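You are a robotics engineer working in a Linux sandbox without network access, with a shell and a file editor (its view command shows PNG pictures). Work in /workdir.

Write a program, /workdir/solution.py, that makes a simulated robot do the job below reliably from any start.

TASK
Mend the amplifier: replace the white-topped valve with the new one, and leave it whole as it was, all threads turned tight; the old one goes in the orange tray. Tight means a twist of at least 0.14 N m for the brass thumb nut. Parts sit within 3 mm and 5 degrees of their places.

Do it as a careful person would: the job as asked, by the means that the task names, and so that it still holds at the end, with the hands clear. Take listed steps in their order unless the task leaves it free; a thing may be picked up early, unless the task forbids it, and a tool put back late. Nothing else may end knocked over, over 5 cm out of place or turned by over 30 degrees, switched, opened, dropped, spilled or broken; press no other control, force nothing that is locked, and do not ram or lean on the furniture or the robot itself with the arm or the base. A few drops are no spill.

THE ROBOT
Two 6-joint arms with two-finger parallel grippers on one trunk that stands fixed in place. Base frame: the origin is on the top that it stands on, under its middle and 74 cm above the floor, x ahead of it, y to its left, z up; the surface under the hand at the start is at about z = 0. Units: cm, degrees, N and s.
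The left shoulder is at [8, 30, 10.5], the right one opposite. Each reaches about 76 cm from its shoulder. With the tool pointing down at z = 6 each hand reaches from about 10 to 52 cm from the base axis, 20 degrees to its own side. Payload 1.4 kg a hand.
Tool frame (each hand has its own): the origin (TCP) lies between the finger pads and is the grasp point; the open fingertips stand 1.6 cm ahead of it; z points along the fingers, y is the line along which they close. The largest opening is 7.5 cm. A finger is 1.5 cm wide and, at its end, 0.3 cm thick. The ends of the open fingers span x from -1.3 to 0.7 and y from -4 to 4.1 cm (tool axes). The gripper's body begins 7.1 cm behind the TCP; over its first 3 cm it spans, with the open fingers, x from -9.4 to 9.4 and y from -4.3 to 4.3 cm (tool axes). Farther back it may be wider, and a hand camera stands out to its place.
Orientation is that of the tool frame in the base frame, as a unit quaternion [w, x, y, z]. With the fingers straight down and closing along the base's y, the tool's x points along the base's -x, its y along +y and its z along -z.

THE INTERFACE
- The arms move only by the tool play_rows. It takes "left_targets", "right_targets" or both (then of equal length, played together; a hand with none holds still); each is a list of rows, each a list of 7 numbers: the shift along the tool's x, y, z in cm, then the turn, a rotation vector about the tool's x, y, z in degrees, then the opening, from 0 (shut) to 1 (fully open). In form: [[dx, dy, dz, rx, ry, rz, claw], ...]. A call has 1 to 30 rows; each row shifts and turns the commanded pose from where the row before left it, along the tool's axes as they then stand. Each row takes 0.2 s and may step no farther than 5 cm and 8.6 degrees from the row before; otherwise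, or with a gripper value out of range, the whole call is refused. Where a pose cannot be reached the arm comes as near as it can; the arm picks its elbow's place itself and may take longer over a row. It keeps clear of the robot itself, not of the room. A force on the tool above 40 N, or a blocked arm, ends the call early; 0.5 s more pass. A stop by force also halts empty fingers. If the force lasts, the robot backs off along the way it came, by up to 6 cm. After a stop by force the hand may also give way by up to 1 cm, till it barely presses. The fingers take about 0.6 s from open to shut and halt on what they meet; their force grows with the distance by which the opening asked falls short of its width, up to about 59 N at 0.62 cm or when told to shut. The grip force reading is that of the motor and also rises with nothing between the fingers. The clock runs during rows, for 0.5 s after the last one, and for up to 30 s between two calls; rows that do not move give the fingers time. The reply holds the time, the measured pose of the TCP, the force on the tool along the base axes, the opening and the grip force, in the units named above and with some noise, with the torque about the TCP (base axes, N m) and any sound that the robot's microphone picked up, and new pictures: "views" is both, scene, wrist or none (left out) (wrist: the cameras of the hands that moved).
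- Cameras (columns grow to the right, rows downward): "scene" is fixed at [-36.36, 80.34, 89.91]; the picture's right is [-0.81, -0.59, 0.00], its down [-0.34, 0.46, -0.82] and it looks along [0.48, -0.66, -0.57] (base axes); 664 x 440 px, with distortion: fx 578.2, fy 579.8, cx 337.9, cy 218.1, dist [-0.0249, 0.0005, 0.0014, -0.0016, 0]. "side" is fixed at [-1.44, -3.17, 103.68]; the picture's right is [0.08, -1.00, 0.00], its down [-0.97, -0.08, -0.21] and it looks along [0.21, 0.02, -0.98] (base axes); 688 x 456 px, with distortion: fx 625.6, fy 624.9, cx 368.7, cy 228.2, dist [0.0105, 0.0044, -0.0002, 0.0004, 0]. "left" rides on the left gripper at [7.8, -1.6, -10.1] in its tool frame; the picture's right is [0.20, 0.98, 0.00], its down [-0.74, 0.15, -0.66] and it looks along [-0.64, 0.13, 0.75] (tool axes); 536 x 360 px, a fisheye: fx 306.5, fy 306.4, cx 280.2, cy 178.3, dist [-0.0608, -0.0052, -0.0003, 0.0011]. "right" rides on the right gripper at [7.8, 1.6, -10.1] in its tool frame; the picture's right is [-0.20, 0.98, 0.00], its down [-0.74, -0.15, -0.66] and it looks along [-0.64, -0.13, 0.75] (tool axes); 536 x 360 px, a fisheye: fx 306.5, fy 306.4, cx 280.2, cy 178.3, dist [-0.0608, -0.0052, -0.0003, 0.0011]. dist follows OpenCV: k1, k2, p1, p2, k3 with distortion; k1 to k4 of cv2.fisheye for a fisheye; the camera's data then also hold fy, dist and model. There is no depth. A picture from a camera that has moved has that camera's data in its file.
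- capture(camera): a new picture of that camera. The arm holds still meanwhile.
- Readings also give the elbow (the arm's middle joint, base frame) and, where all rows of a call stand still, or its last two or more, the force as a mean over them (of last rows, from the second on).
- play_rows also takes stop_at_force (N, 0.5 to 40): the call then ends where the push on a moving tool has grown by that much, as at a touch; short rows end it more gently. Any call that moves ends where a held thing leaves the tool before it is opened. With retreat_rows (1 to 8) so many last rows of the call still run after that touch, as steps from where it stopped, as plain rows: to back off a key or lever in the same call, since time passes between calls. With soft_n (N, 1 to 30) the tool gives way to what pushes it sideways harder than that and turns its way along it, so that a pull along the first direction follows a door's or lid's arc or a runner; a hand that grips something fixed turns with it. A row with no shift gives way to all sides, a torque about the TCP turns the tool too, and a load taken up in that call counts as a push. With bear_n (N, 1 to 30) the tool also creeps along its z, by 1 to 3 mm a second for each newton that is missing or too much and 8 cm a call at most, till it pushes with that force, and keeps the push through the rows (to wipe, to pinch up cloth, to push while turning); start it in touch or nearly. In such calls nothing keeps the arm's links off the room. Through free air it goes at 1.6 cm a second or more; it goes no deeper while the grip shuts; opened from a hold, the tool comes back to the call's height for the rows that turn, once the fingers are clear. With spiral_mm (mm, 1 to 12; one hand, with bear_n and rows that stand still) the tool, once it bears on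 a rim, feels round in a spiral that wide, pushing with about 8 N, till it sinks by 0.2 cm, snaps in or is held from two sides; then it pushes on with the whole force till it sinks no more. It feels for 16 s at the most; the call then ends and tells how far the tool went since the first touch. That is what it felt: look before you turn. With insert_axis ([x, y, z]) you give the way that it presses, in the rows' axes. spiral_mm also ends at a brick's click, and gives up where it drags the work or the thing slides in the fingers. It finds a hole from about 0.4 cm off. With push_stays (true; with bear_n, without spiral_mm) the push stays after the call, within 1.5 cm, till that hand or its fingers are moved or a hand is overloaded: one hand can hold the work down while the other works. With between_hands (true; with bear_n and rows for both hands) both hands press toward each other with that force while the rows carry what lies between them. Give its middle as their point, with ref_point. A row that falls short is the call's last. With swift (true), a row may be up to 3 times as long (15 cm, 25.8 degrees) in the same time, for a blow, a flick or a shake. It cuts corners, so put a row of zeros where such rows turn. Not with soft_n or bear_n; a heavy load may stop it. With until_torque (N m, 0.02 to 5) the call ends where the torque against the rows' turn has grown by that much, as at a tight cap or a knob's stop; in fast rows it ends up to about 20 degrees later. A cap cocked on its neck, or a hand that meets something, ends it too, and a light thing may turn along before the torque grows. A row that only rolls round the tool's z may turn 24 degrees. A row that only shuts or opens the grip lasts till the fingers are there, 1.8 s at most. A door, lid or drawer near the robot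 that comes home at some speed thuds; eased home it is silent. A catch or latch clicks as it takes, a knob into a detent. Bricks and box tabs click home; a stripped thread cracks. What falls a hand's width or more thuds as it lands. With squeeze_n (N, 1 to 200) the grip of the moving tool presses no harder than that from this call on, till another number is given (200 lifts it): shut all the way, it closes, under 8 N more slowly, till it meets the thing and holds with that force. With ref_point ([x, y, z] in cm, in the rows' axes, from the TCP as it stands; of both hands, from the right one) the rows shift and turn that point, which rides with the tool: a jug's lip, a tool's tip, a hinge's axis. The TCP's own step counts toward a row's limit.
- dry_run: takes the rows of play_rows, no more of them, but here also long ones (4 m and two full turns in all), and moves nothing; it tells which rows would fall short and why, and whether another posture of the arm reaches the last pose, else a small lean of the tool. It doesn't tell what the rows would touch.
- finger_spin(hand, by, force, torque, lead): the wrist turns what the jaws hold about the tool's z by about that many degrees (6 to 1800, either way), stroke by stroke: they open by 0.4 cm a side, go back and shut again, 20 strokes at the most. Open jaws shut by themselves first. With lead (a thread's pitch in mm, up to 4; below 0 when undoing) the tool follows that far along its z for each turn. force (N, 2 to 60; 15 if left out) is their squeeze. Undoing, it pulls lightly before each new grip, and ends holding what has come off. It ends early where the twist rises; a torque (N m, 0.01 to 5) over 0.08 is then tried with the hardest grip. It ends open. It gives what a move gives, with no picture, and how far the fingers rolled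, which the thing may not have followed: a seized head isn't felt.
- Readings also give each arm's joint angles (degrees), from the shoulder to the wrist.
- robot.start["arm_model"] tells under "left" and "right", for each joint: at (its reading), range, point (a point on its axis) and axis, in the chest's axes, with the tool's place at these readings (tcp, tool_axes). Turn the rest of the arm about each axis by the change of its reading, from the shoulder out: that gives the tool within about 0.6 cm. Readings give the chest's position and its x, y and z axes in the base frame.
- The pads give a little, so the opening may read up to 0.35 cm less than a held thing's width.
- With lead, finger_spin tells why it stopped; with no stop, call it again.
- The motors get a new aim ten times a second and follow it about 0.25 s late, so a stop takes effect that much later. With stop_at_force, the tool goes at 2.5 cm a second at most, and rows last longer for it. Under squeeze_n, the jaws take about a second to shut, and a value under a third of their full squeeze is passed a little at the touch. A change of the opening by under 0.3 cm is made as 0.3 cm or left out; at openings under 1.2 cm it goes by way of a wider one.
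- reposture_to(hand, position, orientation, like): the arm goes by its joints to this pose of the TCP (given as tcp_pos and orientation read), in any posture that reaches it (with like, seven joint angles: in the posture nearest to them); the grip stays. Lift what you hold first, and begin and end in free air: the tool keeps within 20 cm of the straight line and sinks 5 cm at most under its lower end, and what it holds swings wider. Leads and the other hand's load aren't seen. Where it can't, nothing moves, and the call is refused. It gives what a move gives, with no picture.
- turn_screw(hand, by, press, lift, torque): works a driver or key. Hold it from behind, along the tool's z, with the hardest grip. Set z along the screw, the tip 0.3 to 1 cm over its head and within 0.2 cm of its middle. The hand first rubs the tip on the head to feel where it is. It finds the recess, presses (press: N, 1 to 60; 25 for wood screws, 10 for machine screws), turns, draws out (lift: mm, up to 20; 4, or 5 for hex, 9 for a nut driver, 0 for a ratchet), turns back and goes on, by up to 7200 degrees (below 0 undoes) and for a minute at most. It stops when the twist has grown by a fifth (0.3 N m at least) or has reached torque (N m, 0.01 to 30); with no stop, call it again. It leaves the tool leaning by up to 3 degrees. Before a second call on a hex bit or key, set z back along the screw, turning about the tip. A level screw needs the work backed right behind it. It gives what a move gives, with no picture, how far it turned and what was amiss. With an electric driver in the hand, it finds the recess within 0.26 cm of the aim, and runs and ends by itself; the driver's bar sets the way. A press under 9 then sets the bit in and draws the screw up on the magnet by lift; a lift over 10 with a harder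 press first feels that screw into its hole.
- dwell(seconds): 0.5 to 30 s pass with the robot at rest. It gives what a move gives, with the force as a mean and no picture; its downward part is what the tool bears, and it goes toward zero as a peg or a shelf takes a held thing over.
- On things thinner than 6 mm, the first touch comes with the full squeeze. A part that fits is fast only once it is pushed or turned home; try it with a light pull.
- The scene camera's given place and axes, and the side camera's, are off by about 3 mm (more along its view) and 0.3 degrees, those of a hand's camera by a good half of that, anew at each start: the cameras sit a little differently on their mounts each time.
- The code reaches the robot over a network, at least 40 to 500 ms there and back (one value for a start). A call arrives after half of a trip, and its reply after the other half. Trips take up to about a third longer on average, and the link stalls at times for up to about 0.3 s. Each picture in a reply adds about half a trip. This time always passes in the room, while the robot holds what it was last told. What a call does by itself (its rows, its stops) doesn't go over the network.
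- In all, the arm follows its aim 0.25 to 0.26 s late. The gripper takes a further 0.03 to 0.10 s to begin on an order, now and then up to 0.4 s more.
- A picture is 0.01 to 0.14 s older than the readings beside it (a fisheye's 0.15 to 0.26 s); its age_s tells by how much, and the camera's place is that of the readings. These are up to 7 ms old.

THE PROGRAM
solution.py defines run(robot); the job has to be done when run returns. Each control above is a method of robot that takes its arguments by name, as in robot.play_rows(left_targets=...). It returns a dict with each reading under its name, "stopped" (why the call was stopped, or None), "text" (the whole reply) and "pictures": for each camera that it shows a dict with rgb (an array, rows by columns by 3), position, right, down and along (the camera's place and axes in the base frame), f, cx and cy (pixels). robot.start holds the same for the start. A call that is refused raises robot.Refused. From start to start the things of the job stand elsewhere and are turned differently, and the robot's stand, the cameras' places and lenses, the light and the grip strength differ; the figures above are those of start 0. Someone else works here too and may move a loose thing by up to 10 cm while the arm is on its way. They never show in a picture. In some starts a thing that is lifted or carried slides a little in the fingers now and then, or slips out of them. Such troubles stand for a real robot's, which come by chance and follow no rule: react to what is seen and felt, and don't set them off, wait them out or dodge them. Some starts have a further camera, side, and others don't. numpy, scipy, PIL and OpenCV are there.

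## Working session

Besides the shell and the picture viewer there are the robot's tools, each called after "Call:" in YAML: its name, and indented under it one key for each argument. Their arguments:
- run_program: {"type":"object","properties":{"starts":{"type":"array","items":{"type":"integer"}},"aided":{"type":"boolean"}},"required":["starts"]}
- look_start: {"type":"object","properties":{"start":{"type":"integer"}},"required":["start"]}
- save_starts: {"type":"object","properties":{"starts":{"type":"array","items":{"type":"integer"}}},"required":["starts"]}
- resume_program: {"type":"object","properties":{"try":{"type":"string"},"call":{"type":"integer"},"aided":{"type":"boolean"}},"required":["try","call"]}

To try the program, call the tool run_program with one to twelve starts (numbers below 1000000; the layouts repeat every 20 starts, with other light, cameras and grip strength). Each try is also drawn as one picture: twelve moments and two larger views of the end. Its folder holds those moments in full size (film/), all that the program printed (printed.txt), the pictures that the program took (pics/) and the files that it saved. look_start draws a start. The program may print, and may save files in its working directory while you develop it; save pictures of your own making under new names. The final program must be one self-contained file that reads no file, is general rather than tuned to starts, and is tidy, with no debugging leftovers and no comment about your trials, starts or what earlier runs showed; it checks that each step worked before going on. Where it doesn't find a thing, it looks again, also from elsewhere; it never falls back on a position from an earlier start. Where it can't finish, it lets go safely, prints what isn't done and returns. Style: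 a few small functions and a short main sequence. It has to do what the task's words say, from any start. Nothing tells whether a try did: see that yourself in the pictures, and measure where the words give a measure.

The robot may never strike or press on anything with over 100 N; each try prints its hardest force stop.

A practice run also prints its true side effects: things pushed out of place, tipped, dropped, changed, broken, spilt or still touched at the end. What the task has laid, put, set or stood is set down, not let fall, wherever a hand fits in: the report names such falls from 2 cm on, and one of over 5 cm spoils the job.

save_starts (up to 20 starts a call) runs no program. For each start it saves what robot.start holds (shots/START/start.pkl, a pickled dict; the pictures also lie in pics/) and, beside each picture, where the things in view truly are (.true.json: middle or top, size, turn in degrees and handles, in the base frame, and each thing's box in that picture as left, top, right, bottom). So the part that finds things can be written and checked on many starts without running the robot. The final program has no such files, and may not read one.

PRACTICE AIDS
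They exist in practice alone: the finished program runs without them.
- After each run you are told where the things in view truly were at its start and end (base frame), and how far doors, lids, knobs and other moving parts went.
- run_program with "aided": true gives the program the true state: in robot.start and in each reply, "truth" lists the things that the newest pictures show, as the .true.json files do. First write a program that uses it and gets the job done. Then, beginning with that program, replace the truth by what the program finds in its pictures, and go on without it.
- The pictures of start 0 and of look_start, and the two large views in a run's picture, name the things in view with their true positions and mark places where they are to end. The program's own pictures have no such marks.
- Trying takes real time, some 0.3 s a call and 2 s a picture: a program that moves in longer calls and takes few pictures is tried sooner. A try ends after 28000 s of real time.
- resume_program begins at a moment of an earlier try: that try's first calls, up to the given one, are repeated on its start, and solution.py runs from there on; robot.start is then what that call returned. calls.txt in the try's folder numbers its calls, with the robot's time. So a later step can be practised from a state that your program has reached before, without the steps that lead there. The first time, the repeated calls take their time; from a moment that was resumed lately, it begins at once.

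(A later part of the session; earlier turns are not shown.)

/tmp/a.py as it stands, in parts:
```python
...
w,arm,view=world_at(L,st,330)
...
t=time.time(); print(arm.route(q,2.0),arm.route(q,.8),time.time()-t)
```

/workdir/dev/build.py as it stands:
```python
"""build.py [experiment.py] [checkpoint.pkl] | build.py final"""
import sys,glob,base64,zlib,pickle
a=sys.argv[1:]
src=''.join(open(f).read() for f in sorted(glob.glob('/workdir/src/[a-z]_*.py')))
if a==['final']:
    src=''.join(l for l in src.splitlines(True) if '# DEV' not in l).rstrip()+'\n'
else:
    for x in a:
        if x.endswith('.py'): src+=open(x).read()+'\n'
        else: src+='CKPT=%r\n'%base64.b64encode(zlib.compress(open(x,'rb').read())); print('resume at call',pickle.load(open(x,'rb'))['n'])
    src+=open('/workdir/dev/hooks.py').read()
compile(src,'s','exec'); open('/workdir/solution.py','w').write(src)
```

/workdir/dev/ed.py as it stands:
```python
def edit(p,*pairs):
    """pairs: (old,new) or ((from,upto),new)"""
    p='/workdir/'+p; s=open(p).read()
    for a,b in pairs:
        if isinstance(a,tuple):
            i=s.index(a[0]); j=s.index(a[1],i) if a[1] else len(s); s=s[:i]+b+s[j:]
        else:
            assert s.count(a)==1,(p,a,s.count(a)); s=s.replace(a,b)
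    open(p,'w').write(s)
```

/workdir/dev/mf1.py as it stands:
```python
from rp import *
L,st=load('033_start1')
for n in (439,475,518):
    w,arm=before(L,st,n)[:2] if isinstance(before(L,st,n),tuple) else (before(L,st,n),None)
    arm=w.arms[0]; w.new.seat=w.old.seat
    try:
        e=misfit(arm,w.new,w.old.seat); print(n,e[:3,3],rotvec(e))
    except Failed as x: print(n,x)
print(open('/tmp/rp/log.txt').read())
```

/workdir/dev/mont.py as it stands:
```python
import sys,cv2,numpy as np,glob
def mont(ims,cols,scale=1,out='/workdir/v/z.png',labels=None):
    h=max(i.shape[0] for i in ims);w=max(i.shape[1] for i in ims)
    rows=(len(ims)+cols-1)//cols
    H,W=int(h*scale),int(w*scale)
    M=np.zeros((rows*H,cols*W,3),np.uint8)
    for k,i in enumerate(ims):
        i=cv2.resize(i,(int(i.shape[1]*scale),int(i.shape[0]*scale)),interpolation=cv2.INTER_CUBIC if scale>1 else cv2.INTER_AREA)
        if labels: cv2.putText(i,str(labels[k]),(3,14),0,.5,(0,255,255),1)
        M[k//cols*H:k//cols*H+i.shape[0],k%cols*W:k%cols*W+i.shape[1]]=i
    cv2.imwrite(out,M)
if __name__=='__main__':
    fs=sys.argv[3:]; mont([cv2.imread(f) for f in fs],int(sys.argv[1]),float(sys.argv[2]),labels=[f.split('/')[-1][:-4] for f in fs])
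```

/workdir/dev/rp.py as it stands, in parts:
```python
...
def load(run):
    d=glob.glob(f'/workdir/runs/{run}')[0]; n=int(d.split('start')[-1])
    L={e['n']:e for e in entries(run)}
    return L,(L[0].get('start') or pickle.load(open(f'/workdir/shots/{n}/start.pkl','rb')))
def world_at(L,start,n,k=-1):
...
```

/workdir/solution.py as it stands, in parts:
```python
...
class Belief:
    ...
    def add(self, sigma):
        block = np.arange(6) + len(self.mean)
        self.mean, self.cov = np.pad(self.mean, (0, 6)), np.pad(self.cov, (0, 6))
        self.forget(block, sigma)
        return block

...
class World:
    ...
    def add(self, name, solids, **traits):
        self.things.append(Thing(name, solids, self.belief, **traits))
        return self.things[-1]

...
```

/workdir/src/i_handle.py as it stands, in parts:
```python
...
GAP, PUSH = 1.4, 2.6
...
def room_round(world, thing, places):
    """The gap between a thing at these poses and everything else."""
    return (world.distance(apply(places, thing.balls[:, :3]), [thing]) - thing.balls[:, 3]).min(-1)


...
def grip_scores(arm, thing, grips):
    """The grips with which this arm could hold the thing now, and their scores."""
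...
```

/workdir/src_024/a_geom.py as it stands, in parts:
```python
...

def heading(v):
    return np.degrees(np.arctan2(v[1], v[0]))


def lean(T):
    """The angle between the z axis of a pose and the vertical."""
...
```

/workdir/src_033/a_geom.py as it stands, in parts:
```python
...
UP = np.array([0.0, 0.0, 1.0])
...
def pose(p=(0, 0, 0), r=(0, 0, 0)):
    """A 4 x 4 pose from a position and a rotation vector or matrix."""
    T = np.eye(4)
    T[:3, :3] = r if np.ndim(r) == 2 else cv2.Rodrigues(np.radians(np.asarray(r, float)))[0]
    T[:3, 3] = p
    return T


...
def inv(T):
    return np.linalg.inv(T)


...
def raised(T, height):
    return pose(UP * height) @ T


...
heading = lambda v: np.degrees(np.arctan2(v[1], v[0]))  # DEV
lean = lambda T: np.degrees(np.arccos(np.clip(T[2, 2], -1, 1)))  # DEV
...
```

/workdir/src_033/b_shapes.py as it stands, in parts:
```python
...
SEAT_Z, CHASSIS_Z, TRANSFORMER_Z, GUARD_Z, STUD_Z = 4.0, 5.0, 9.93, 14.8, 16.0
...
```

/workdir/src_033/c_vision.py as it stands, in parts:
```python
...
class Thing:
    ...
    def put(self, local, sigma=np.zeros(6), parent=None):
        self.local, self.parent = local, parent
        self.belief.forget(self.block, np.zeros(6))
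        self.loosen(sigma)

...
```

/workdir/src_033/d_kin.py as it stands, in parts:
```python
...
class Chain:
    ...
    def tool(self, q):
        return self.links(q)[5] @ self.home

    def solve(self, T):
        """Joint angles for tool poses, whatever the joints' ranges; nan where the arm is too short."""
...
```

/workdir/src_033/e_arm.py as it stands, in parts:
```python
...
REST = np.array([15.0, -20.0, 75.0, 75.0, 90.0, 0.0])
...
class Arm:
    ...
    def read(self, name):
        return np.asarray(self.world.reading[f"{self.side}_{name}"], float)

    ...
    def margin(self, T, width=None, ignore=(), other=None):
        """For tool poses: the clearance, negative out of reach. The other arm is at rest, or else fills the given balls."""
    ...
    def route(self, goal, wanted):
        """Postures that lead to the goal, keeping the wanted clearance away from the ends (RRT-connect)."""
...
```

```bash
cd /workdir/dev; sed -i 's/^from rp import \*$/from rp import *\nimport lib; lib.P=print/' mf1.py; python3 mf1.py; cat > rt1.py <<'EOF'
from rp import *
import lib; lib.P=print
def test(run,n,pick_thing):
    L,st=load(run); w,_,_=world_at(L,st,n); t=pick_thing(w)
    for arm in w.arms:
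        other=w.other(arm); keep=other.joints; other.joints=REST
        g,s=grip_scores(arm,t,t.grips); k=np.argsort(-s)[:min(8,np.isfinite(s).sum())]
        for i in k:
            arm.opening=t.width+GAP; q=arm.solve(pose(UP*t.lift)@t.pose()@g[i]); t0=time.time()
            res=[bool(arm.route(q,m)) for m in (2,.8,.4)]
            print(run,arm.side,'%.2f'%s[i],np.round(q),'tilt %.0f'%(180-lean(t.pose()@g[i])),'margin %.2f'%arm.margin(arm.tool(q),t.width+GAP),res,'%.0fs'%(time.time()-t0),'w',arm.read('gripper_width'))
        other.joints=keep
test('033_start0',374,lambda w:w.new)
test('033_start9',535,lambda w:w.nuts[1])
EOF
timeout 500 python3 rt1.py
```

```text
    ampli 0.29/508 valve 0.07/76 valve 0.18/84 valve 0.91/79
    ampli 0.28/508 valve 0.19/84 valve 0.90/79
    ampli 0.28/504 valve 0.90/78
    valve 0.88/78
    ampli 0.79/511 valve 0.72/78 valve 0.84/90 valve 0.96/80
   misfit [-0.01  0.   -0.02] [ 0.1   0.18 -0.26] [-0.2 -1.9  0.9]
439 [-0.01  0.   -0.02] [ 0.1   0.18 -0.26]
    ampli 0.30/502 valve 0.09/78 valve 0.19/84 valve 0.87/79
    ampli 0.30/506 valve 0.20/84 valve 0.87/79
    ampli 0.30/498 valve 0.87/79
    valve 0.86/78
    ampli 0.80/505 valve 0.75/81 valve 0.87/90 valve 0.93/80
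   misfit [-0.02  0.   -0.02] [ 0.08  0.19 -0.08] [-0.7  3.  -3.6]
475 [-0.02  0.   -0.02] [ 0.08  0.19 -0.08]
    ampli 0.79/505 valve 0.75/81 valve 0.86/91 valve 0.94/79
   misfit [-0.04  0.01 -0.03] [ 0.15  0.27 -0.33] [ 1.2  2.  -4.4]
518 [-0.04  0.01 -0.03] [ 0.15  0.27 -0.33]

033_start0 left -0.78 [ 81.  46.  53.  74. 106.  66.] tilt 15 margin 1.47 [True, True, True] 1s w 7.5
033_start0 left -0.84 [ 76.  53.  41.  78. 105.  62.] tilt 15 margin 1.05 [True, True, True] 1s w 7.5
033_start0 left -0.84 [  80.   49.   48.   82.   92. -114.] tilt 0 margin 1.14 [True, True, True] 1s w 7.5
033_start0 left -0.84 [ 81.  45.  55.  74. 106.  67.] tilt 15 margin 1.28 [True, True, True] 0s w 7.5
033_start0 left -1.05 [ 78.  49.  48.  76. 106.  64.] tilt 15 margin 1.01 [True, True, True] 0s w 7.5
033_start0 left -1.12 [  82.   47.   53.   79.   92. -111.] tilt 0 margin 1.14 [True, True, True] 0s w 7.5
033_start0 left -1.26 [ 81.  46.  52.  75. 106.  66.] tilt 15 margin 1.44 [True, True, True] 1s w 7.5
033_start0 left -1.27 [ 76.  53.  40.  79. 105.  62.] tilt 15 margin 1.06 [True, True, True] 1s w 7.5
033_start0 right -0.35 [ 26.   3. 122.  71.  81.  36.] tilt 15 margin 1.98 [True, True, True] 0s w 7.5
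033_start0 right -0.49 [ 33.  -9. 128.  64.  90.  44.] tilt 0 margin 1.30 [True, True, True] 0s w 7.5
033_start0 right -0.71 [ 29.  -0. 125.  70.  80.  39.] tilt 15 margin 1.15 [True, True, True] 0s w 7.5
033_start0 right -0.72 [ 37. -12. 131.  65.  90.  48.] tilt 0 margin 1.09 [True, False, True] 8s w 7.5
033_start0 right -0.79 [ 42. -19. 135.  59. 102.  53.] tilt 15 margin 1.05 [True, True, True] 2s w 7.5
033_start0 right -0.80 [ 26.   3. 121.  72.  81.  36.] tilt 15 margin 2.12 [True, True, True] 0s w 7.5
033_start0 right -0.91 [  66.  -24.  139.   69.   90. -102.] tilt 0 margin 1.60 [True, True, True] 0s w 7.5
033_start0 right -0.92 [ 33.  -4. 129.  70.  79.  43.] tilt 15 margin 1.16 [False, False, True] 13s w 7.5
033_start9 right -5.39 [ 38.  -1. 134.  43.  46.  97.] tilt 45 margin -0.00 [False, False, False] 17s w 7.51
033_start9 right -5.91 [ 38.  -1. 134.  43.  46.  97.] tilt 45 margin -0.00 [False, False, False] 18s w 7.51
```

```bash
cd /workdir/dev; cat > rt2.py <<'EOF'
from rp import *
import lib; lib.P=print
rng=np.random.default_rng(1)
for run,n in (('033_start9',535),('033_start0',150),('033_start7',150)):
    L,st=load(run); w,_,_=world_at(L,st,n); t=w.nuts[1]; w.nuts[0].local=None; w.nuts[0].parent=None
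    for a in w.arms: a.held=None
    t.parent=None; A=w.amplifier.pose(); g0=w.guard.local; tot=np.zeros(3); N=0
    while N<20:
        T=A@pose((rng.uniform(-10,10),rng.uniform(-2.6,3),CHASSIS_Z))@t.rests[rng.choice([0,1,rng.integers(2,10)])]
        t.put(T)
        if room_round(w,t,raised(T,.4))<-0.05: continue
        N+=1; res=[]
        for guard in (g0,None):
            w.guard.local=guard
            res.append(any(np.isfinite(grip_scores(a,t,t.grips)[1]).any() for a in w.arms))
        w.guard.local=g0
        tot[:2]+=res; print(np.round((inv(A)@T)[:2,3],1),res,end='; ')
    print('\n',run,tot/N)
EOF
timeout 550 python3 rt2.py
```

```text
[0.2 2.7] [False, False]; [-7.8  2. ] [False, False]; [7.2 2.3] [False, False]; [-4.5 -2.6] [True, True]; [ 9.3 -1.8] [True, True]; [ 7.9 -0.2] [True, True]; [6.5 2.4] [False, False]; [ 6.6 -1.4] [False, True]; [-7.9  0.9] [False, False]; [2.3 2.7] [False, False]; [-7.8 -1.5] [False, False]; [8.9 1.2] [False, True]; [ 6.4 -1.3] [False, False]; [2.5 1.3] [False, False]; [-5.4  3.5] [False, False]; [-0.1  2.8] [False, True]; [ 8.1 -2.5] [True, True]; [2.1 1.9] [False, False]; [-2.7  1.7] [False, False]; [-7.4 -1.4] [False, False]; 
 033_start9 [0.2  0.35 0.  ]
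[-2.2  1.8] [False, False]; [7.2 1.5] [False, False]; [-8.5  2.8] [False, False]; [-9.3 -2.4] [True, True]; [-9.1 -1.6] [True, True]; [9.1 1.1] [False, False]; [6.9 2.7] [False, False]; [-7.6 -0.6] [False, True]; [-2.3 -2.5] [True, True]; [ 7.7 -0.8] [True, True]; [ 6.5 -2.3] [True, True]; [9.3 1.6] [False, True]; [-7.7  0. ] [True, True]; [-10.1  -2.8] [False, True]; [2.9 2.7] [False, False]; [ 2.4 -1.2] [False, False]; [-8.7 -2.3] [True, True]; [-7.2  2.9] [False, False]; [-2.7 -2.3] [False, False]; [-9.1 -2.2] [True, True]; 
 033_start0 [0.4  0.55 0.  ]
[ 5.9 -2.3] [False, False]; [6.3 2.6] [False, False]; [8.1 1.9] [False, False]; [ 2.3 -1.2] [False, False]; [-3.7  3.3] [False, False]; [-8.2 -0.6] [False, False]; [1.2 2.3] [False, False]; [-7.9 -0.4] [True, True]; [8.3 2.2] [False, False]; [-6.7  2.5] [False, False]; [1.1 2.6] [False, False]; [-4.2  2.8] [False, False]; [3.5 2.8] [False, False]; [8.3 1.9] [False, False]; [-8.  -0.5] [True, True]; [ 7.8 -0.3] [True, True]; [-9.6 -1.7] [True, True]; [8.6 2.3] [False, False]; [-9.5 -2.5] [True, True]; [7.8 1.5] [False, False]; 
 033_start7 [0.25 0.25 0.  ]
```

```bash
cd /workdir; cat src/a_geom.py src/b_shapes.py
```

```text
"""Replace the white-topped valve of the amplifier.

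Every thing has a model of convex solids. Its outline is fitted to the pictures by a Kalman filter that also
learns how far the arms and the cameras are from their readings. Units: cm, degrees, N.
"""
import contextlib
import copy
import functools
import itertools

import cv2
import numpy as np
from scipy import ndimage
from scipy.spatial import ConvexHull
from scipy.spatial.transform import Rotation

UP = np.array([0.0, 0.0, 1.0])


class Failed(Exception):
    """A step did not work."""


# ---------------------------------------------------------------- geometry

def pose(p=(0, 0, 0), r=(0, 0, 0)):
    """A 4 x 4 pose from a position and a rotation vector or matrix."""
    T = np.eye(4)
    T[:3, :3] = r if np.ndim(r) == 2 else cv2.Rodrigues(np.radians(np.asarray(r, float)))[0]
    T[:3, 3] = p
    return T


def random_poses(rng, count, low=0, high=0):
    """Poses turned any way, with positions between two corners."""
    T = np.tile(np.eye(4), (count, 1, 1))
    T[:, :3, :3], T[:, :3, 3] = Rotation.random(count, rng).as_matrix(), rng.uniform(low, high, (count, 3))
    return T


def inv(T):
    return np.linalg.inv(T)


def norm(v):
    return np.linalg.norm(v, axis=-1)


def unit(v):
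    return np.asarray(v, float) / (norm(v)[..., None] + 1e-12)


def rotvec(T):
    return Rotation.from_matrix(T[..., :3, :3]).as_rotvec(degrees=True)


def apply(T, points):
    """Points moved by a pose, or by each of many poses."""
    return np.asarray(points, float) @ np.swapaxes(T[..., :3, :3], -1, -2) + (T[:3, 3] if T.ndim == 2 else T[..., None, :3, 3])


def raised(T, height):
    return pose(UP * height) @ T


def turned(angle):
    return pose(r=UP * angle)


heading = lambda v: np.degrees(np.arctan2(v[1], v[0]))  # DEV
lean = lambda T: np.degrees(np.arccos(np.clip(T[2, 2], -1, 1)))  # DEV
def angle_about(axis, a, b):
    return np.degrees(np.arctan2(np.cross(a, b) @ axis, np.sum(a * b, -1) - (a @ axis) * (b @ axis)))


def between(A, B, step=0.5, turn=3.0):
    """Poses on the straight way from A (left out) to B."""
    shift, spin = B[:3, 3] - A[:3, 3], rotvec(inv(A) @ B)
    n = int(np.ceil(max(1, norm(shift) / step, norm(spin) / turn)))
    return np.array([pose(shift * k / n) @ A @ pose(r=spin * k / n) for k in range(1, n + 1)])


# ---------------------------------------------------------------- models of the things

COLOURS = {"table": (165, 150, 125), "maroon": (100, 55, 58), "black": (58, 58, 57), "metal": (165, 165, 165),
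           "white": (175, 173, 165), "brass": (170, 130, 30), "wood": (160, 112, 68), "orange": (185, 78, 22),
           "brown": (48, 36, 32), "glass": (110, 102, 88), "getter": (45, 44, 46), "hole": (70, 60, 58),
           "bore": (75, 52, 26), "ivory": (175, 173, 165)}
SHINY = ["metal", "getter", "brass"]


class Solid:
    """A convex piece of a thing. Only a `seen` one gives outlines, only a `hard` one is an obstacle."""

    def __init__(self, points, colour, seen=True, hard=True):
        points = np.asarray(points, float)
        hull = ConvexHull(points)
        self.planes, face = np.unique(hull.equations.round(5) + 0.0, axis=0, return_inverse=True)
        face = face.ravel()
        edges = [(*np.delete(hull.simplices[i], k), face[i], face[j])
                 for i, row in enumerate(hull.neighbors) for k, j in enumerate(row) if face[i] < face[j]]
        self.ends, self.faces = points[np.array(edges)[:, :2]], np.array(edges)[:, 2:]
        self.centre = points.mean(0)
        self.radius = norm(points - self.centre).max()
        self.points, self.colour, self.seen, self.hard = points, colour, seen, hard

    def outline(self, eye, spacing):
        """Points on the silhouette and the direction of the edge at each."""
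        facing = (self.planes @ [*eye, 1] > 0)[self.faces]
        a, b = self.ends[facing[:, 0] != facing[:, 1]].transpose(1, 0, 2)
        reach = np.cumsum(norm(b - a))
        if not len(reach):
            return a, a
        n = int(max(6, reach[-1] / spacing))
        at = (np.arange(n) + 0.5) * reach[-1] / n
        k = np.searchsorted(reach, at)
        along = unit(b - a)[k]
        return b[k] - along * (reach[k] - at)[:, None], along

    def depth(self, eye, rays):
        """How far along each ray the solid is met (inf where it is missed)."""
        out = np.full(len(rays), np.inf)
        towards = self.centre - eye
        near = towards @ towards - (rays @ towards) ** 2 < self.radius ** 2
        slope = rays[near] @ self.planes[:, :3].T + 1e-12
        t = -(self.planes @ [*eye, 1]) / slope
        enter, leave = np.where(slope < 0, t, 0).max(1), np.where(slope > 0, t, np.inf).min(1)
        out[near] = np.where((enter < leave) & (enter > 0), enter, np.inf)
        return out

    def distance(self, points):
        return (points @ self.planes[:, :3].T + self.planes[:, 3]).max(-1)


def box(xs, ys, zs, bevel=0.0):
    corners = np.array(list(itertools.product(xs, ys, zs)), float)
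    inward = np.sign(corners.mean(0) - corners) * bevel
    return np.vstack([corners + inward * (1 - axis) for axis in np.eye(3)])


def lathe(profile, x=0.0, y=0.0, sides=20):
    """A round body from (radius, z) pairs."""
    a = np.arange(sides) * 2 * np.pi / sides
    grow = 1 + (np.pi / sides) ** 2 / 3
    return np.vstack([np.c_[x + r * grow * np.cos(a), y + r * grow * np.sin(a), np.full(sides, z)] for r, z in profile])


def rod(radius, low, high, x=0.0, y=0.0, sides=20):
    return lathe([(radius, low), (radius, high)], x, y, sides)


# The amplifier's frame lies on the table under the middle socket: x along the row of valves, y to the back.
# The guard's frame lies on its top, a nut's on its underside, a valve's at its pin tips with x to its mark.
SOCKETS, STUDS = (-5.0, 0.0, 5.0), (-9.7, 9.7)
SEAT_Z, CHASSIS_Z, TRANSFORMER_Z, GUARD_Z, STUD_Z = 4.0, 5.0, 9.93, 14.8, 16.0
PIN_LENGTH, GUARD_DEPTH, NUT_HEIGHT, HOLDER_Z, TRAY_FLOOR = 1.4, 1.4, 1.46, 3.4, 0.4
PINS = (0.6, 0), (0, 0.8), (-1, 0), (0, -0.8)


def amplifier_solids():
    solids = [Solid(box((-11.45, 11.45), (-3.755, 10.165), (0.49, CHASSIS_Z), 0.1), "maroon"),
              Solid(rod(1.28, 5, 9.12, 0, 7.67, 12), "metal", seen=False),
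              Solid(rod(1.28, 9.12, 9.13, 0, 7.67), "metal", hard=False),
              Solid(box((7.6, 9.8), (-5.7, -3.8), (1.6, 3.8)), "black", seen=False)]
    for x in (-6, 6):
        solids.append(Solid(box((x - 2.94, x + 2.94), (5.35, 9.65), (4.8, TRANSFORMER_Z), 0.2), "black"))
    for x in STUDS:
        solids += [Solid(rod(0.59, 5, 14.6, x, 0, 12), "metal"), Solid(rod(0.25, 14.6, STUD_Z, x, 0, 10), "metal")]
    for x in SOCKETS:
        solids += [Solid(rod(1.78, 5, 5.39, x), "ivory", hard=False),
                   Solid(box((x - 0.15, x + 0.15), (-2.95, -2.1), (5, 5.02)), "ivory", hard=False)]
        solids += [Solid(rod(0.24, 5.39, 5.4, x + b, -a, 10), "hole", hard=False) for a, b in PINS]
    return solids


def guard_solids():
    solids = [Solid(box((-11, 11), (-2.6, 2.6), (-0.2, 0)), "metal")]
    solids += [Solid(box((-11, 11), (s * 2.6, s * 2.4), (-GUARD_DEPTH, -0.1)), "metal") for s in (-1, 1)]
    holes = [(1.4 * i, 1.2 * j) for i in range(-5, 6) for j in (-1, 0, 1)] + [(x, 0) for x in STUDS]
    faces = (0, "hole"), (-0.21, "table")
    return solids + [Solid(rod(0.335, z, z + 0.01, x, y, 10), colour, hard=False) for x, y in holes for z, colour in faces]


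def nut_solids():
    return [Solid(rod(1.055, 0.4, NUT_HEIGHT), "brass"), Solid(rod(0.6, 0, 0.4), "brass"),
            Solid(rod(0.31, -0.01, NUT_HEIGHT + 0.01, sides=10), "bore", hard=False)]


def valve_solids(top):
    dome = [(1.42, 6.62)] + [(1.42 * np.cos(a), 8.1 + 1.52 * np.sin(a)) for a in np.radians([0, 20, 40, 60, 82])]
    solids = [Solid(rod(1.485, PIN_LENGTH, 3.8), "brown"), Solid(rod(1.38, 3.8, 6.62, sides=12), "glass", seen=False),
              Solid(lathe(dome, sides=16), top, seen=top != "glass"),
              Solid(box((1.48, 1.52), (-0.125, 0.125), (1.8, 3.2)), "ivory", hard=False)]
    pin = [(0.08, 0), (0.16, 0.2), (0.16, PIN_LENGTH)]
    return solids + [Solid(lathe(pin, x, y, 8), "brass", seen=False, hard=False) for x, y in PINS]


def holder_solids():
    return [Solid(rod(3.4, 0, HOLDER_Z, sides=28), "wood"), Solid(rod(1.58, HOLDER_Z, HOLDER_Z + 0.01), "bore", hard=False)]


def tray_solids():
    rim = np.vstack([lathe([(0.9, 0), (1.05, 2.8)], x, y, 16) for x in (-3.2, 3.2) for y in (-5.2, 5.2)])
    rim = np.vstack([rim, box((-3.8, 3.8), (-5.8, 5.8), (0, 2.8))])
    walls = [rim[rim @ outward > 0.99] for s in (-1, 1) for outward in ((s / 3.8, 0, 0), (0, s / 5.8, 0))]
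    return [Solid(points, "orange") for points in walls + [box((-3.8, 3.8), (-5.8, 5.8), (0, TRAY_FLOOR))]]


@functools.cache
def hand_solids(width):
    tip = [(0.55, 0, 1.57), (0.55, 0.31, 1.57), (-0.7, 0, 1.55), (-0.7, 0.25, 1.55)]
    waist = [(0.555, 0.1, -1.08), (0.555, 0.76, -1.08), (-2.93, 0.065, -1.08), (-2.93, 0.5, -1.08)]
    root = [(0.555, 0.3, -5), (0.555, 2.38, -5), (-5.35, 0.275, -3.6), (-5.35, 1, -3.6)]
    heel = [(1, 0.3, -7), (1, 2.7, -7), (1, 2.7, -5.2), (-7, 0.3, -7), (-7, 0.3, -4.8), (-7, 2.5, -7)]
    fingers = [Solid((np.array(points) + [0, width / 2, 0]) * [1, s, 1], "black", seen)
               for points, seen in ((tip + waist, True), (waist + root, True), (root + heel, False)) for s in (-1, 1)]
    return fingers + [Solid(box((-9.4, 1.2), (-6, 6), (-9.3, -6.3)), "black", seen=False)]


def hand_balls(width, camera_y):
    """Balls (x, y, z, radius) that fill a hand, in the tool frame."""
    finger = [(0.4, 1.45, 0.2), (-0.7, 1.45, 0.2), (0.4, 0.3, 0.35), (-1.1, 0.3, 0.35), (0.3, -1.2, 0.5), (-1.9, -1.2, 0.5),
              (0, -2.7, 0.8), (-2.9, -2.7, 0.8), (-0.3, -4.3, 1.2), (-4.5, -4.5, 1.1), (-0.4, -6, 1.45), (-3, -6, 1.45),
              (-6.3, -5.8, 1.3), (-8.5, -6.3, 1.3)]
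    balls = [(x, s * (width / 2 + r), z, r) for x, z, r in finger for s in (-1, 1)]
    balls += [(x, y, -8.4, 1.7) for x in (-8, -4.4, -0.7) for y in (-3, 0, 3)]
    balls += [(-4.4, 0, z, 3.3) for z in (-11.5, -15, -18.5)] + [(-8.3, 0, -10.3, 1.5)]
    return np.array(balls + [(x, camera_y * x / 8, -12.3, 1.1) for x in (1.5, 3.5, 5.5)] + [(8.7, camera_y, -11.5, 2.3)])
```

```bash
cd /workdir; cat src/c_vision.py
```

```text
# ---------------------------------------------------------------- seeing

GAMMA = 2.0


class Belief:
    """The joint Gaussian estimate of all errors, in blocks of six numbers."""

    def __init__(self):
        self.mean, self.cov = np.zeros(0), np.zeros((0, 0))

    def add(self, sigma):
        block = np.arange(6) + len(self.mean)
        self.mean, self.cov = np.pad(self.mean, (0, 6)), np.pad(self.cov, (0, 6))
        self.forget(block, sigma)
        return block

    def forget(self, block, sigma, keep=0.0):
        """Keep only a share of what is known of a block; the rest is drawn anew with this spread."""
        keep = np.broadcast_to(keep, 6)
        self.mean[block] *= keep
        self.cov[block] *= keep[:, None]
        self.cov[:, block] *= keep
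        self.loosen(block, sigma * np.sqrt(1 - keep ** 2))

    def loosen(self, block, sigma, axes=np.eye(6)):
        self.cov[np.ix_(block, block)] += axes * np.square(sigma) @ axes.T + 1e-8 * np.eye(6)

    def save(self):
        return self.mean.copy(), self.cov.copy()

    def restore(self, saved):
        self.mean, self.cov = saved[0].copy(), saved[1].copy()


class Thing:
    """A rigid thing, placed in the base frame or on a parent (another thing or a hand)."""

    def __init__(self, name, solids, belief, **traits):
        self.name, self.solids, self.belief = name, solids, belief
        self.block, self.local, self.parent = belief.add(np.zeros(6)), None, None
        self.round, self.keyed, self.cast, self.seat, self.last = False, False, 0, None, pose((10, 0, 0))
        self.__dict__.update(traits)

    def put(self, local, sigma=np.zeros(6), parent=None):
        self.local, self.parent = local, parent
        self.belief.forget(self.block, np.zeros(6))
        self.loosen(sigma)

    def twin(self, belief):
        """A copy in another belief, which stays where this thing now is."""
        return Thing(self.name, self.solids, belief, round=self.round, local=self.pose())

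    def move_to(self, parent, sigma):
        """From now on the thing rides on this parent."""
        self.put(inv(parent.pose()) @ self.pose() if parent else self.pose(), sigma, parent)

    def loosen(self, sigma, frame=None):
        """Allow for an unknown shift and turn about the axes of a frame (by default the thing's own)."""
        D = np.eye(4) if frame is None else inv(self.pose()) @ frame
        axes = np.kron(np.eye(2), D[:3, :3])
        axes[:3, 3:] = np.radians(np.cross(D[:3, 3], D[:3, :3].T).T)
        axes[5] *= not self.round
        self.belief.loosen(self.block, sigma, axes)

    def relative(self, x=None):
        error = (self.belief.mean if x is None else x)[self.block]
        return self.local @ pose(error[:3], error[3:])

    def pose(self, x=None):
        return self.parent.pose(x) @ self.relative(x) if self.parent else self.relative(x)

    def corners(self):
        return np.vstack([solid.points for solid in self.solids])

    def middle(self):
        return apply(self.pose(), (self.corners().min(0) + self.corners().max(0)) / 2)

    def waver(self):
        """By how many degrees the turn of the thing is in doubt."""
        draws = np.random.default_rng(0).multivariate_normal(self.belief.mean, self.belief.cov, 30, check_valid="ignore")
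        return np.std([rotvec(inv(self.pose()) @ self.pose(x)) for x in draws])

    def blocks(self):
        return [*self.block, *(self.parent.blocks() if self.parent else [])]


def tones(rgb):
    """Brightness, redness and yellowness on a log scale, where differences do not depend on light and cast."""
    r, g, b = np.moveaxis(np.log(np.asarray(rgb, np.float32) + 14), -1, 0)
    return np.stack([(r + g + b) * 0.1, r - g, g - b], -1)


def sample(image, uv):
    flat = uv.reshape(len(uv), -1, 2).astype(np.float32)
    values = cv2.remap(image, flat, None, cv2.INTER_LINEAR, borderMode=cv2.BORDER_REPLICATE)
    return values.reshape(uv.shape[:-1] + image.shape[2:])


class View:
    """A picture, its lens, the camera (a Thing) that took it and the balls (x, y, z, radius) that stand in its way."""

    def __init__(self, picture, camera, balls):
        rgb = np.asarray(picture["rgb"], np.float32)
        self.tones = tones(cv2.GaussianBlur(rgb, (0, 0), 0.6)) - camera.cast
        self.light = cv2.GaussianBlur((rgb / 255) ** GAMMA, (0, 0), 0.6)
        self.size = np.array(rgb.shape[1::-1])
        self.focal = np.array([picture["f"], picture.get("fy", picture["f"])])
        self.middle = np.array([picture["cx"], picture["cy"]])
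        self.dist = np.asarray(picture.get("dist", np.zeros(5)), float)
        self.fisheye = picture.get("model") == "fisheye"
        self.camera, self.eye = camera, camera.pose()
        self.centres, self.radii = apply(inv(self.eye), balls[:, :3]), balls[:, 3]

    def pixels(self, points):
        """Pixels of points given in the camera's frame."""
        k, flat = self.dist, points[..., :2]
        if self.fisheye:
            t = np.arctan2(norm(flat), points[..., 2])[..., None]
            xy = unit(flat) * t * np.polyval([*k[3::-1], 1], np.minimum(t * t, 3))
        else:
            xy = flat / np.maximum(points[..., 2:], 1e-3)
            r = np.minimum(np.sum(xy * xy, -1, keepdims=True), 2)
            xy = xy * (np.polyval([k[4], k[1], k[0], 1], r) + 2 * (xy @ k[[3, 2]])[..., None]) + r * k[[3, 2]]
        return xy * self.focal + self.middle

    def rays(self, uv):
        K = np.array([[self.focal[0], 0, self.middle[0]], [0, self.focal[1], self.middle[1]], [0, 0, 1]])
        undistort = cv2.fisheye.undistortPoints if self.fisheye else cv2.undistortPoints
        xy = undistort(np.asarray(uv, float).reshape(-1, 1, 2), K, self.dist)[:, 0]
        return unit(np.c_[xy, np.ones(len(xy))])

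    def shows(self, uv, border=4):
        inside = ((uv > border) & (uv < self.size - 1 - border)).all(-1)
        return inside & (norm((uv - self.middle) / self.focal) < 0.93)

    def probe(self, image, points):
        """What an image of this view holds at points of the room, and whether they lie in it."""
        uv = self.pixels(apply(inv(self.eye), points))
        return sample(image, uv), self.shows(uv)


def first_hits(view, things, uv):
    """For each pixel the nearest solid (None for the table or an arm) and its distance."""
    rays, eye = view.rays(uv), view.camera.pose()
    along = rays @ view.centres.T
    blocked = (along > 0) & (norm(view.centres) ** 2 - along ** 2 < view.radii ** 2)
    solids, depths = [None], [np.where(blocked, along, 1e4).min(1)]
    for thing in things:
        C = inv(thing.pose()) @ eye
        local = rays @ C[:3, :3].T
        for solid in thing.solids:
            solids.append(solid)
            depths.append(solid.depth(C[:3, 3], local))
    return np.array(solids, object)[np.argmin(depths, 0)], np.min(depths, 0)


class Outline:
    """The visible outline of some things in a view, with the change of colour expected across it."""

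    def __init__(self, view, things, scene):
        self.view, self.things = view, list(things)
        rows = []
        for k, thing in enumerate(things):
            C = inv(view.camera.pose()) @ thing.pose()
            eye = inv(C)[:3, 3]
            for solid in (s for s in thing.solids if s.seen):
                points, along = solid.outline(eye, 4 * norm(solid.centre - eye) / view.focal[0])
                uv = view.pixels(apply(C, np.stack([points, points + along * 0.01, points * 0.99 + solid.centre * 0.01])))
                out = unit(uv[1] - uv[0])[:, ::-1] * [1, -1]
                out *= np.sign(np.sum(out * (uv[0] - uv[2]), 1))[:, None]
                rows.append((points, uv[0], out, np.full(len(out), k), np.full(len(out), solid), norm(points - eye)))
        points, uv, out, owner, solid, depth = map(np.concatenate, zip(*rows))
        keep = view.shows(uv) & (view.focal[0] * np.array([s.radius for s in solid]) > 2 * depth)
        hit, far = first_hits(view, scene, np.clip(np.vstack([uv - out * 0.7, uv + out * 2]), 0, view.size))
        (inner, outer), far = hit.reshape(2, -1), far[len(uv):]
        inside = np.array([s.colour for s in solid])
        outside = np.array([s.colour if s else "table" for s in outer])
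        jump = tones([COLOURS[c] for c in inside]) - tones([COLOURS[c] for c in outside])
        keep &= (inner == solid) & (norm(jump) > 0.1) & (outside != "glass") & (far > depth - 1)
        self.points, self.out, self.owner, self.solid = points[keep], out[keep], owner[keep], solid[keep]
        self.jump, self.shiny = jump[keep], (np.isin(inside, SHINY) | np.isin(outside, SHINY))[keep]

    def pixels(self, x=None):
        to_camera = inv(self.view.camera.pose(x))
        T = np.array([to_camera @ thing.pose(x) for thing in self.things])[self.owner]
        return self.view.pixels(np.einsum("nij,nj->ni", T[:, :3, :3], self.points) + T[:, :3, 3])

    def jacobian(self, x, free):
        uv = self.pixels(x)
        return uv, np.stack([self.pixels(x + 1e-3 * step) - uv for step in np.eye(len(x))[free]], -1) * 1e3

    def agreement(self, image, uv, gap):
        """How well (0 to 1) the colours to both sides of the pixels uv[..., point, :] fit the outline."""
        seen = sample(image, uv - self.out * gap) - sample(image, uv + self.out * gap)
        size = np.maximum(norm(self.jump), 0.1)
        along = np.sum(seen * self.jump, -1) / size
        fit = along * np.abs(along) / (norm(seen) + 1e-6) / size
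        return np.clip(np.where(self.shiny, np.maximum(fit, np.minimum(norm(seen) * 3, 0.5)), fit) * 1.4, 0, 1)

    def edges(self, uv, reach):
        """The offset in pixels from each point to the fitting edge nearby, and the trust in it."""
        offsets = np.arange(-reach - 0.5, reach + 0.6, 0.5)
        line = uv + offsets[:, None, None] * self.out
        slope = norm(sample(self.view.light, line + self.out * 0.7) - sample(self.view.light, line - self.out * 0.7))
        before, here, after = slope[:-2], slope[1:-1], slope[2:]
        trust = self.agreement(self.view.tones, line[1:-1], 1.6) * here / (here + 0.012) * (here >= before) * (here > after)
        best = (trust * here ** 0.3 * np.exp(-(offsets[1:-1, None] / reach) ** 2)).argmax(0), np.arange(len(uv))
        peak = 0.25 * (after - before)[best] / np.maximum((2 * here - before - after)[best], 1e-3)
        return offsets[1:-1][best[0]] + np.clip(peak, -0.25, 0.25), trust[best]


def search(outline, belief, free, rounds=7, tries=500):
    """Move the estimate to where the outline fits best, by ever narrower random draws from the prior."""
    uv, J = outline.jacobian(belief.mean, free)
    root = np.linalg.cholesky(belief.cov[np.ix_(free, free)] + 1e-9 * np.eye(len(free)))
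    _, gain, modes = np.linalg.svd(J.reshape(-1, len(free)) @ root / np.sqrt(len(uv)), full_matrices=False)
    basis = root @ modes[gain > 1].T
    if gain[0] < 1.5:
        return
    moves, gain = (J @ basis).reshape(-1, basis.shape[1]).T, gain[gain > 1]
    rng, elite = np.random.default_rng(0), np.zeros((1, len(gain)))
    for spread in np.geomspace(1.3 * gain[0], 0.8, rounds):
        blur = np.clip(spread / 3, 1, 4)
        draws = elite[rng.integers(len(elite), size=tries)] + rng.normal(size=(tries, len(gain))) * np.minimum(spread / gain, 1.3)
        draws = np.vstack([elite, draws])
        image = cv2.GaussianBlur(outline.view.tones, (0, 0), blur * 0.7)
        score = outline.agreement(image, uv + (draws @ moves).reshape(len(draws), -1, 2), 1.5 * blur).mean(1)
        elite = draws[np.argsort(0.002 * np.sum(draws ** 2, 1) - score)[:12]]
    belief.mean[free] += basis @ elite[0]


def fit(view, things, scene, belief):
    """Update the belief from one view. Returns for each thing the share of its outline found, and its length.

    Blur makes a thing look a little larger or smaller all round, so that part of the misses is not used.
    """
    outline = Outline(view, things, scene)
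    free = np.unique(view.camera.blocks() + [i for thing in things for i in thing.blocks()])
    prior, P = belief.mean.copy(), belief.cov[:, free]
    if len(outline.owner) >= 8:
        search(outline, belief, free)
    for reach, tolerance, renew in ((4, 2.0, True), (2.5, 1.0, False), (2, 0.6, True)):
        outline = Outline(view, things, scene) if renew else outline
        if len(outline.owner) < 8:
            belief.mean = prior
            return [(0.0, 0)] * len(things)
        uv, J = outline.jacobian(belief.mean, free)
        H = np.einsum("ni,nik->nk", outline.out, J)
        miss, trust = outline.edges(uv, reach)
        wanted = miss + H @ (belief.mean - prior)[free]
        for _ in range(5):
            weights = (outline.owner == np.arange(len(things))[:, None]) * trust / (1 + (miss / tolerance) ** 2) ** 2
            weighted = H.T * weights.sum(0) - (weights @ H).T / (weights.sum(1) + 1) @ weights
            gain = P @ inv(np.eye(len(free)) + weighted @ H @ P[free])
            belief.mean = prior + gain @ weighted @ wanted
            miss = wanted - H @ (belief.mean - prior)[free]
    shrink = gain @ weighted @ H @ P.T
    belief.cov = belief.cov - (shrink + shrink.T) / 2
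    found = (np.abs(miss) < 1) & (trust > 0.2)
    view.dots = outline.pixels().astype(np.float32), found  # DEV
    lengths = np.bincount(outline.owner, minlength=len(things))
    return [(found[outline.owner == k].sum() / max(1, n), n) for k, n in enumerate(lengths)]
```

```bash
cd /workdir; grep -n "heading\|lean(" final_030.py; grep -n "heading\|lean(" src/*.py | grep -v "# DEV" | cut -c1-170; cat > dev/lint.py <<'EOF'
"""undefined globals, unused globals/methods/locals, long lines in solution.py"""
import ast,builtins,symtable,sys,re
f=sys.argv[1] if len(sys.argv)>1 else '/workdir/solution.py'; s=open(f).read(); top=symtable.symtable(s,f,'exec')
defined={x.get_name() for x in top.get_symbols() if x.is_assigned() or x.is_imported() or x.is_namespace()}
used=set()
def walk(t):
    for x in t.get_symbols():
        if x.is_referenced() and (x.is_global() or t is top): 
            used.add(x.get_name())
            if x.get_name() not in defined and not hasattr(builtins,x.get_name()): print('UNDEFINED',x.get_name(),'in',t.get_name())
    for c in t.get_children(): walk(c)
walk(top); print('unused globals',defined-used-{'run'})
tree=ast.parse(s); attrs={n.attr for n in ast.walk(tree) if isinstance(n,ast.Attribute) and isinstance(n.ctx,ast.Load)}
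for c in (n for n in tree.body if isinstance(n,ast.ClassDef)):
    print(c.name,'unused methods',[m.name for m in c.body if isinstance(m,ast.FunctionDef) and m.name not in attrs and m.name[:2]!='__'])
print('unread attrs',{n.attr for n in ast.walk(tree) if isinstance(n,ast.Attribute) and isinstance(n.ctx,ast.Store)}-attrs)
for fn in (n for n in ast.walk(tree) if isinstance(n,ast.FunctionDef)):
    st={n.id for n in ast.walk(fn) if isinstance(n,ast.Name) and isinstance(n.ctx,ast.Store)}|{a.arg for a in fn.args.args}
    ld={n.id for n in ast.walk(fn) if isinstance(n,ast.Name) and isinstance(n.ctx,ast.Load)}
    if st-ld-{'_','self'}: print('unused local',fn.name,st-ld-{'_','self'})
    if fn.end_lineno-fn.lineno>32: print('long',fn.name,fn.end_lineno-fn.lineno)
print('lines',s.count('\n'),'longest',max(map(len,s.split('\n'))),'DEV' in s, re.findall(r'truth|open\(|pickle|trial[s ]|start \d',s))
EOF
cat > dev/e17.py <<'EOF'
from ed import edit
edit('src/a_geom.py',
 ('''heading = lambda v: np.degrees(np.arctan2(v[1], v[0]))  # DEV
''','''def heading(v):
    return np.degrees(np.arctan2(v[1], v[0]))


'''))
EOF
PYTHONPATH=dev python3 dev/e17.py; cd dev; python3 lint.py ../final_030.py; echo; python3 build.py final; python3 lint.py; cp ../solution.py /tmp/cand.py; cp ../final_030.py ../solution.py; diff ../final_030.py /tmp/cand.py
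```

```text
src/i_handle.py:164:    paths = pose([*edge[:2], corners[:, 2].max() - 0.5], UP * heading(way)) @ tips[tips[:, 0, 2, 2] < -0.7] @ pose(UP * -1.5)
src/i_handle.py:173:    along = heading(thing.pose()[:3, 2 if abs(thing.pose()[2, 2]) < 0.7 else 0])
unused globals set()
Failed unused methods []
Solid unused methods []
Belief unused methods []
Thing unused methods []
View unused methods []
Outline unused methods []
Chain unused methods []
Arm unused methods []
World unused methods []
unread attrs {'solid'}
unused local steep {'goals'}
long route 38
unused local liking {'grips'}
unused local liking {'grips'}
lines 1935 longest 130 False ['trials', 'trials', 'trials', 'trials', 'trials', 'trials', 'trials', 'trials', 'trials']

unused globals set()
Failed unused methods []
Solid unused methods []
Belief unused methods []
Thing unused methods []
View unused methods []
Outline unused methods []
Chain unused methods []
Arm unused methods []
World unused methods []
unread attrs {'solid'}
unused local steep {'goals'}
long route 38
unused local liking {'grips'}
unused local liking {'grips'}
lines 1968 longest 130 False ['trials', 'trials', 'trials', 'trials', 'trials', 'trials', 'trials', 'trials', 'trials']
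69a70,73
> def heading(v):
>     return np.degrees(np.arctan2(v[1], v[0]))
> 
> 
153c157
< SEAT_Z, GUARD_Z, STUD_Z = 4.0, 14.8, 16.0
---
> SEAT_Z, CHASSIS_Z, TRANSFORMER_Z, GUARD_Z, STUD_Z = 4.0, 5.0, 9.93, 14.8, 16.0
159c163
<     solids = [Solid(box((-11.45, 11.45), (-3.755, 10.165), (0.49, 5), 0.1), "maroon"),
---
>     solids = [Solid(box((-11.45, 11.45), (-3.755, 10.165), (0.49, CHASSIS_Z), 0.1), "maroon"),
164c168
<         solids.append(Solid(box((x - 2.94, x + 2.94), (5.35, 9.65), (4.8, 9.93), 0.2), "black"))
---
>         solids.append(Solid(box((x - 2.94, x + 2.94), (5.35, 9.65), (4.8, TRANSFORMER_Z), 0.2), "black"))
856a861,867
> def colours_at(views, points):
>     """What each view shows at points, whether it has a clear sight of them, and whether any sees the bare table past them."""
>     seen, inside = map(np.array, zip(*[view.probe(view.layers, points) for view in views]))
>     clear = inside & (seen[..., 3] > [norm(points - view.eye[:3, 3]) - 1 for view in views])
>     return seen[..., :3], clear, (seen[..., 4] * inside).max(0)
> 
> 
859,865c870
<     images = [np.dstack([view.tones, view.depth, bare_table(view)]) for view in views]
< 
<     @functools.cache
<     def layer(z):
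<         seen, inside = map(np.array, zip(*[view.probe(image, GRID + UP * z) for view, image in zip(views, images)]))
<         clear = inside & (seen[..., 3] > [norm(GRID + UP * z - view.eye[:3, 3]) - 1 for view in views])
<         return seen[..., :3], clear, (seen[..., 4] * inside).max(0)
---
>     layer = functools.cache(lambda z: colours_at(views, GRID + UP * z))
886a892,901
> def perches(world, views):
>     """The place on the amplifier (a list of one pose, or none) where the views best show the brass of a fallen nut."""
>     grid = itertools.product(np.arange(-11, 11.1, CELL), np.arange(-3.5, 10, CELL), (CHASSIS_Z, TRANSFORMER_Z, GUARD_Z))
>     points = apply(world.amplifier.pose(), list(grid))
>     points = points[abs(world.distance(points + UP, clutter=False) - 0.9) < 0.2]
>     seen, clear, _ = colours_at(views, points + UP)
>     score = np.sum(clear * likeness(seen, "brass"), 0) / (clear.sum(0) + 1)
>     return [pose(points[score.argmax()])] if score.max() > 0.25 else []
> 
> 
1127c1142
<         view.depth = depth_image(view, world.scene())
---
>         view.layers = np.dstack([view.tones, depth_image(view, world.scene()), bare_table(view)])
1155a1171,1177
> def tilted(thing, poses):
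>     """Poses near these in which the thing may lean or hang on something."""
>     if thing.round:
>         return [raised(poses[0], 0.7) @ turned(yaw) @ pose(r=(0, 40, 0)) for yaw in AROUND[::3] if poses[0][2, 3] > 1]
>     return [raised(T, 1) @ pose(r=(x, y, 0)) for T in poses[:2] for x in (-20, 0, 20) for y in (-6, 6)]
> 
> 
1166c1188
<         trials += [(0, raised(T, 1) @ pose(r=(x, y, 0)), ASKEW) for T in poses[:2] for x in (-20, 0, 20) for y in (-6, 6)]
---
>         trials += [(0, T, ASKEW) for T in tilted(thing, poses)]
1198c1220
<         if any(recognise(world, look, thing, poses, handled and not thing.round) for look in looks):
---
>         if any(recognise(world, look, thing, poses, handled) for look in looks):
1205c1227
<     """Find how a lying valve is turned about its axis, from three views of its pins."""
---
>     """Find how a lying valve is turned about its axis, from three views of its pins. Returns whether they showed."""
1212c1234
<             raise Failed(f"the {valve.name} is not where it was")
---
>             continue
1221,1223c1243
<     if scores.max() < 0:
<         raise Failed(f"the pins of the {valve.name} are not to be seen")
<     valve.put(local @ turned(6 * scores.argmax()), [0, 0, 0, 0, 0, 4])
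---
>     valve.put(valve.relative() @ turned(6 * scores.argmax()), [0, 0, 0, 0, 0, 4])
1224a1245
>     return scores.max() > 0
1242c1263
<     """Look for a thing on the table, first round where it was last."""
---
>     """Look for a thing, first round where it was last."""
1248c1269
<         if identify(world, thing, views, [pose(spots[0])] * thing.round):
---
>         if identify(world, thing, views, [pose(spots[0]), *perches(world, views)] if thing in world.nuts else []):
1337c1358
< GAP = 1.4
---
> GAP, PUSH = 1.4, 2.6
1487,1496c1508,1518
< def nudge(world, thing):
<     """Push a thing that lies too close to others to be gripped into the open, with the shut fingers."""
<     def gain(yaw):
<         place = pose(turned(yaw)[:3, 0] * 2) @ thing.pose()
<         return min(room_round(world, thing, place), 4) - norm(place[:3, 3] - (28, 0, 0)) / 10
< 
<     tips = np.repeat(random_poses(world.rng, 30000, (-6, 0, 0), (-0.7, 0, 0))[:, None], 4, 1)
<     tips[:, 2:, 0, 3], tips[:, ::3, 2, 3] = 1.5, 3
<     shoulder = [*thing.middle()[:2], apply(thing.pose(), thing.corners())[:, 2].max() - 0.5]
<     paths = pose(shoulder, UP * max(AROUND, key=gain)) @ tips[tips[:, 0, 2, 2] < -0.7] @ pose(UP * -1.5)
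---
> def plan_push(world, thing, way):
>     """(score, arm, tool poses) for pushing a thing a little in a level direction, with the tips of the shut fingers."""
>     place, corners = pose(way * PUSH) @ thing.pose(), apply(thing.pose(), thing.corners())
>     grips = np.array([place, raised(place, thing.lift)])[:, None] @ thing.grips
>     access = max(arm.margin(grips, thing.width + GAP, [thing]).min(0).max() for arm in world.arms)
>     been_there = norm((place - thing.last)[:3, 3]) < PUSH
>     gain = comfort(room_round(world, thing, place) + 0.2) + 2 * (access - been_there) - norm(place[:3, 3] - (28, 0, 0)) / 10
>     edge = thing.middle() + way * np.min((corners - thing.middle()) @ way)
>     tips = np.repeat(random_poses(world.rng, 20000, (-2, 0, 0), (0.8, 0, 0))[:, None], 4, 1)
>     tips[:, 2:, 0, 3], tips[:, ::3, 2, 3] = PUSH, 3
>     paths = pose([*edge[:2], corners[:, 2].max() - 0.5], UP * heading(way)) @ tips[tips[:, 0, 2, 2] < -0.7] @ pose(UP * -1.5)
1500,1501c1522,1530
<     if np.isfinite(scores[side][k]):
<         arm = world.arms[side]
---
>     return scores[side][k] + 4 * gain, world.arms[side], paths[k]
> 
> 
> def nudge(world, thing):
>     """Push a thing that lies too close to others to be gripped towards the open."""
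>     along = heading(thing.pose()[:3, 2 if abs(thing.pose()[2, 2]) < 0.7 else 0])
>     ways = [turned(along + yaw)[:3, 0] for yaw in (0, 90, 180, 270)]
>     score, arm, path = max((plan_push(world, thing, way) for way in ways), key=lambda plan: plan[0])
>     if np.isfinite(score):
1504,1505c1533,1534
<         arm.travel(arm.solve(paths[k, 0]))
<         for T in paths[k]:
---
>         arm.travel(arm.solve(path[0]))
>         for T in path:
1512,1513c1541,1543
<         if thing is world.new and not thing.parent:
<             find_roll(world, thing)
---
>         if may_turn and thing is world.new and not thing.parent and not find_roll(world, thing):
>             park(world, thing, thing.middle())
>             continue
1603,1607c1633,1639
<     """The pose of a thing, seen anew, in the frame of its seat on the amplifier."""
<     if not set(arm.world.confirm(arm, thing)) & set(arm.world.assembly()):
<         raise Failed("the amplifier is not where it was")
<     error = inv(arm.world.amplifier.pose() @ seat) @ thing.pose()
<     return error
---
>     """The pose of a thing, seen anew, in the frame of its seat on the amplifier. A load may have bent the joints."""
>     world = arm.world
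>     for _ in range(2):
>         if set(world.confirm(arm, thing)) & set(world.assembly()):
>             return inv(world.amplifier.pose() @ seat) @ thing.pose()
>         world.belief.loosen(arm.play, PLAY * 3)
>     raise Failed("the amplifier is not where it was")
1805a1838
>         world.tray.loosen(ASKEW * 0.2)
1885c1918
<     for attempt in range(6):
---
>     for attempt in range(8):
```

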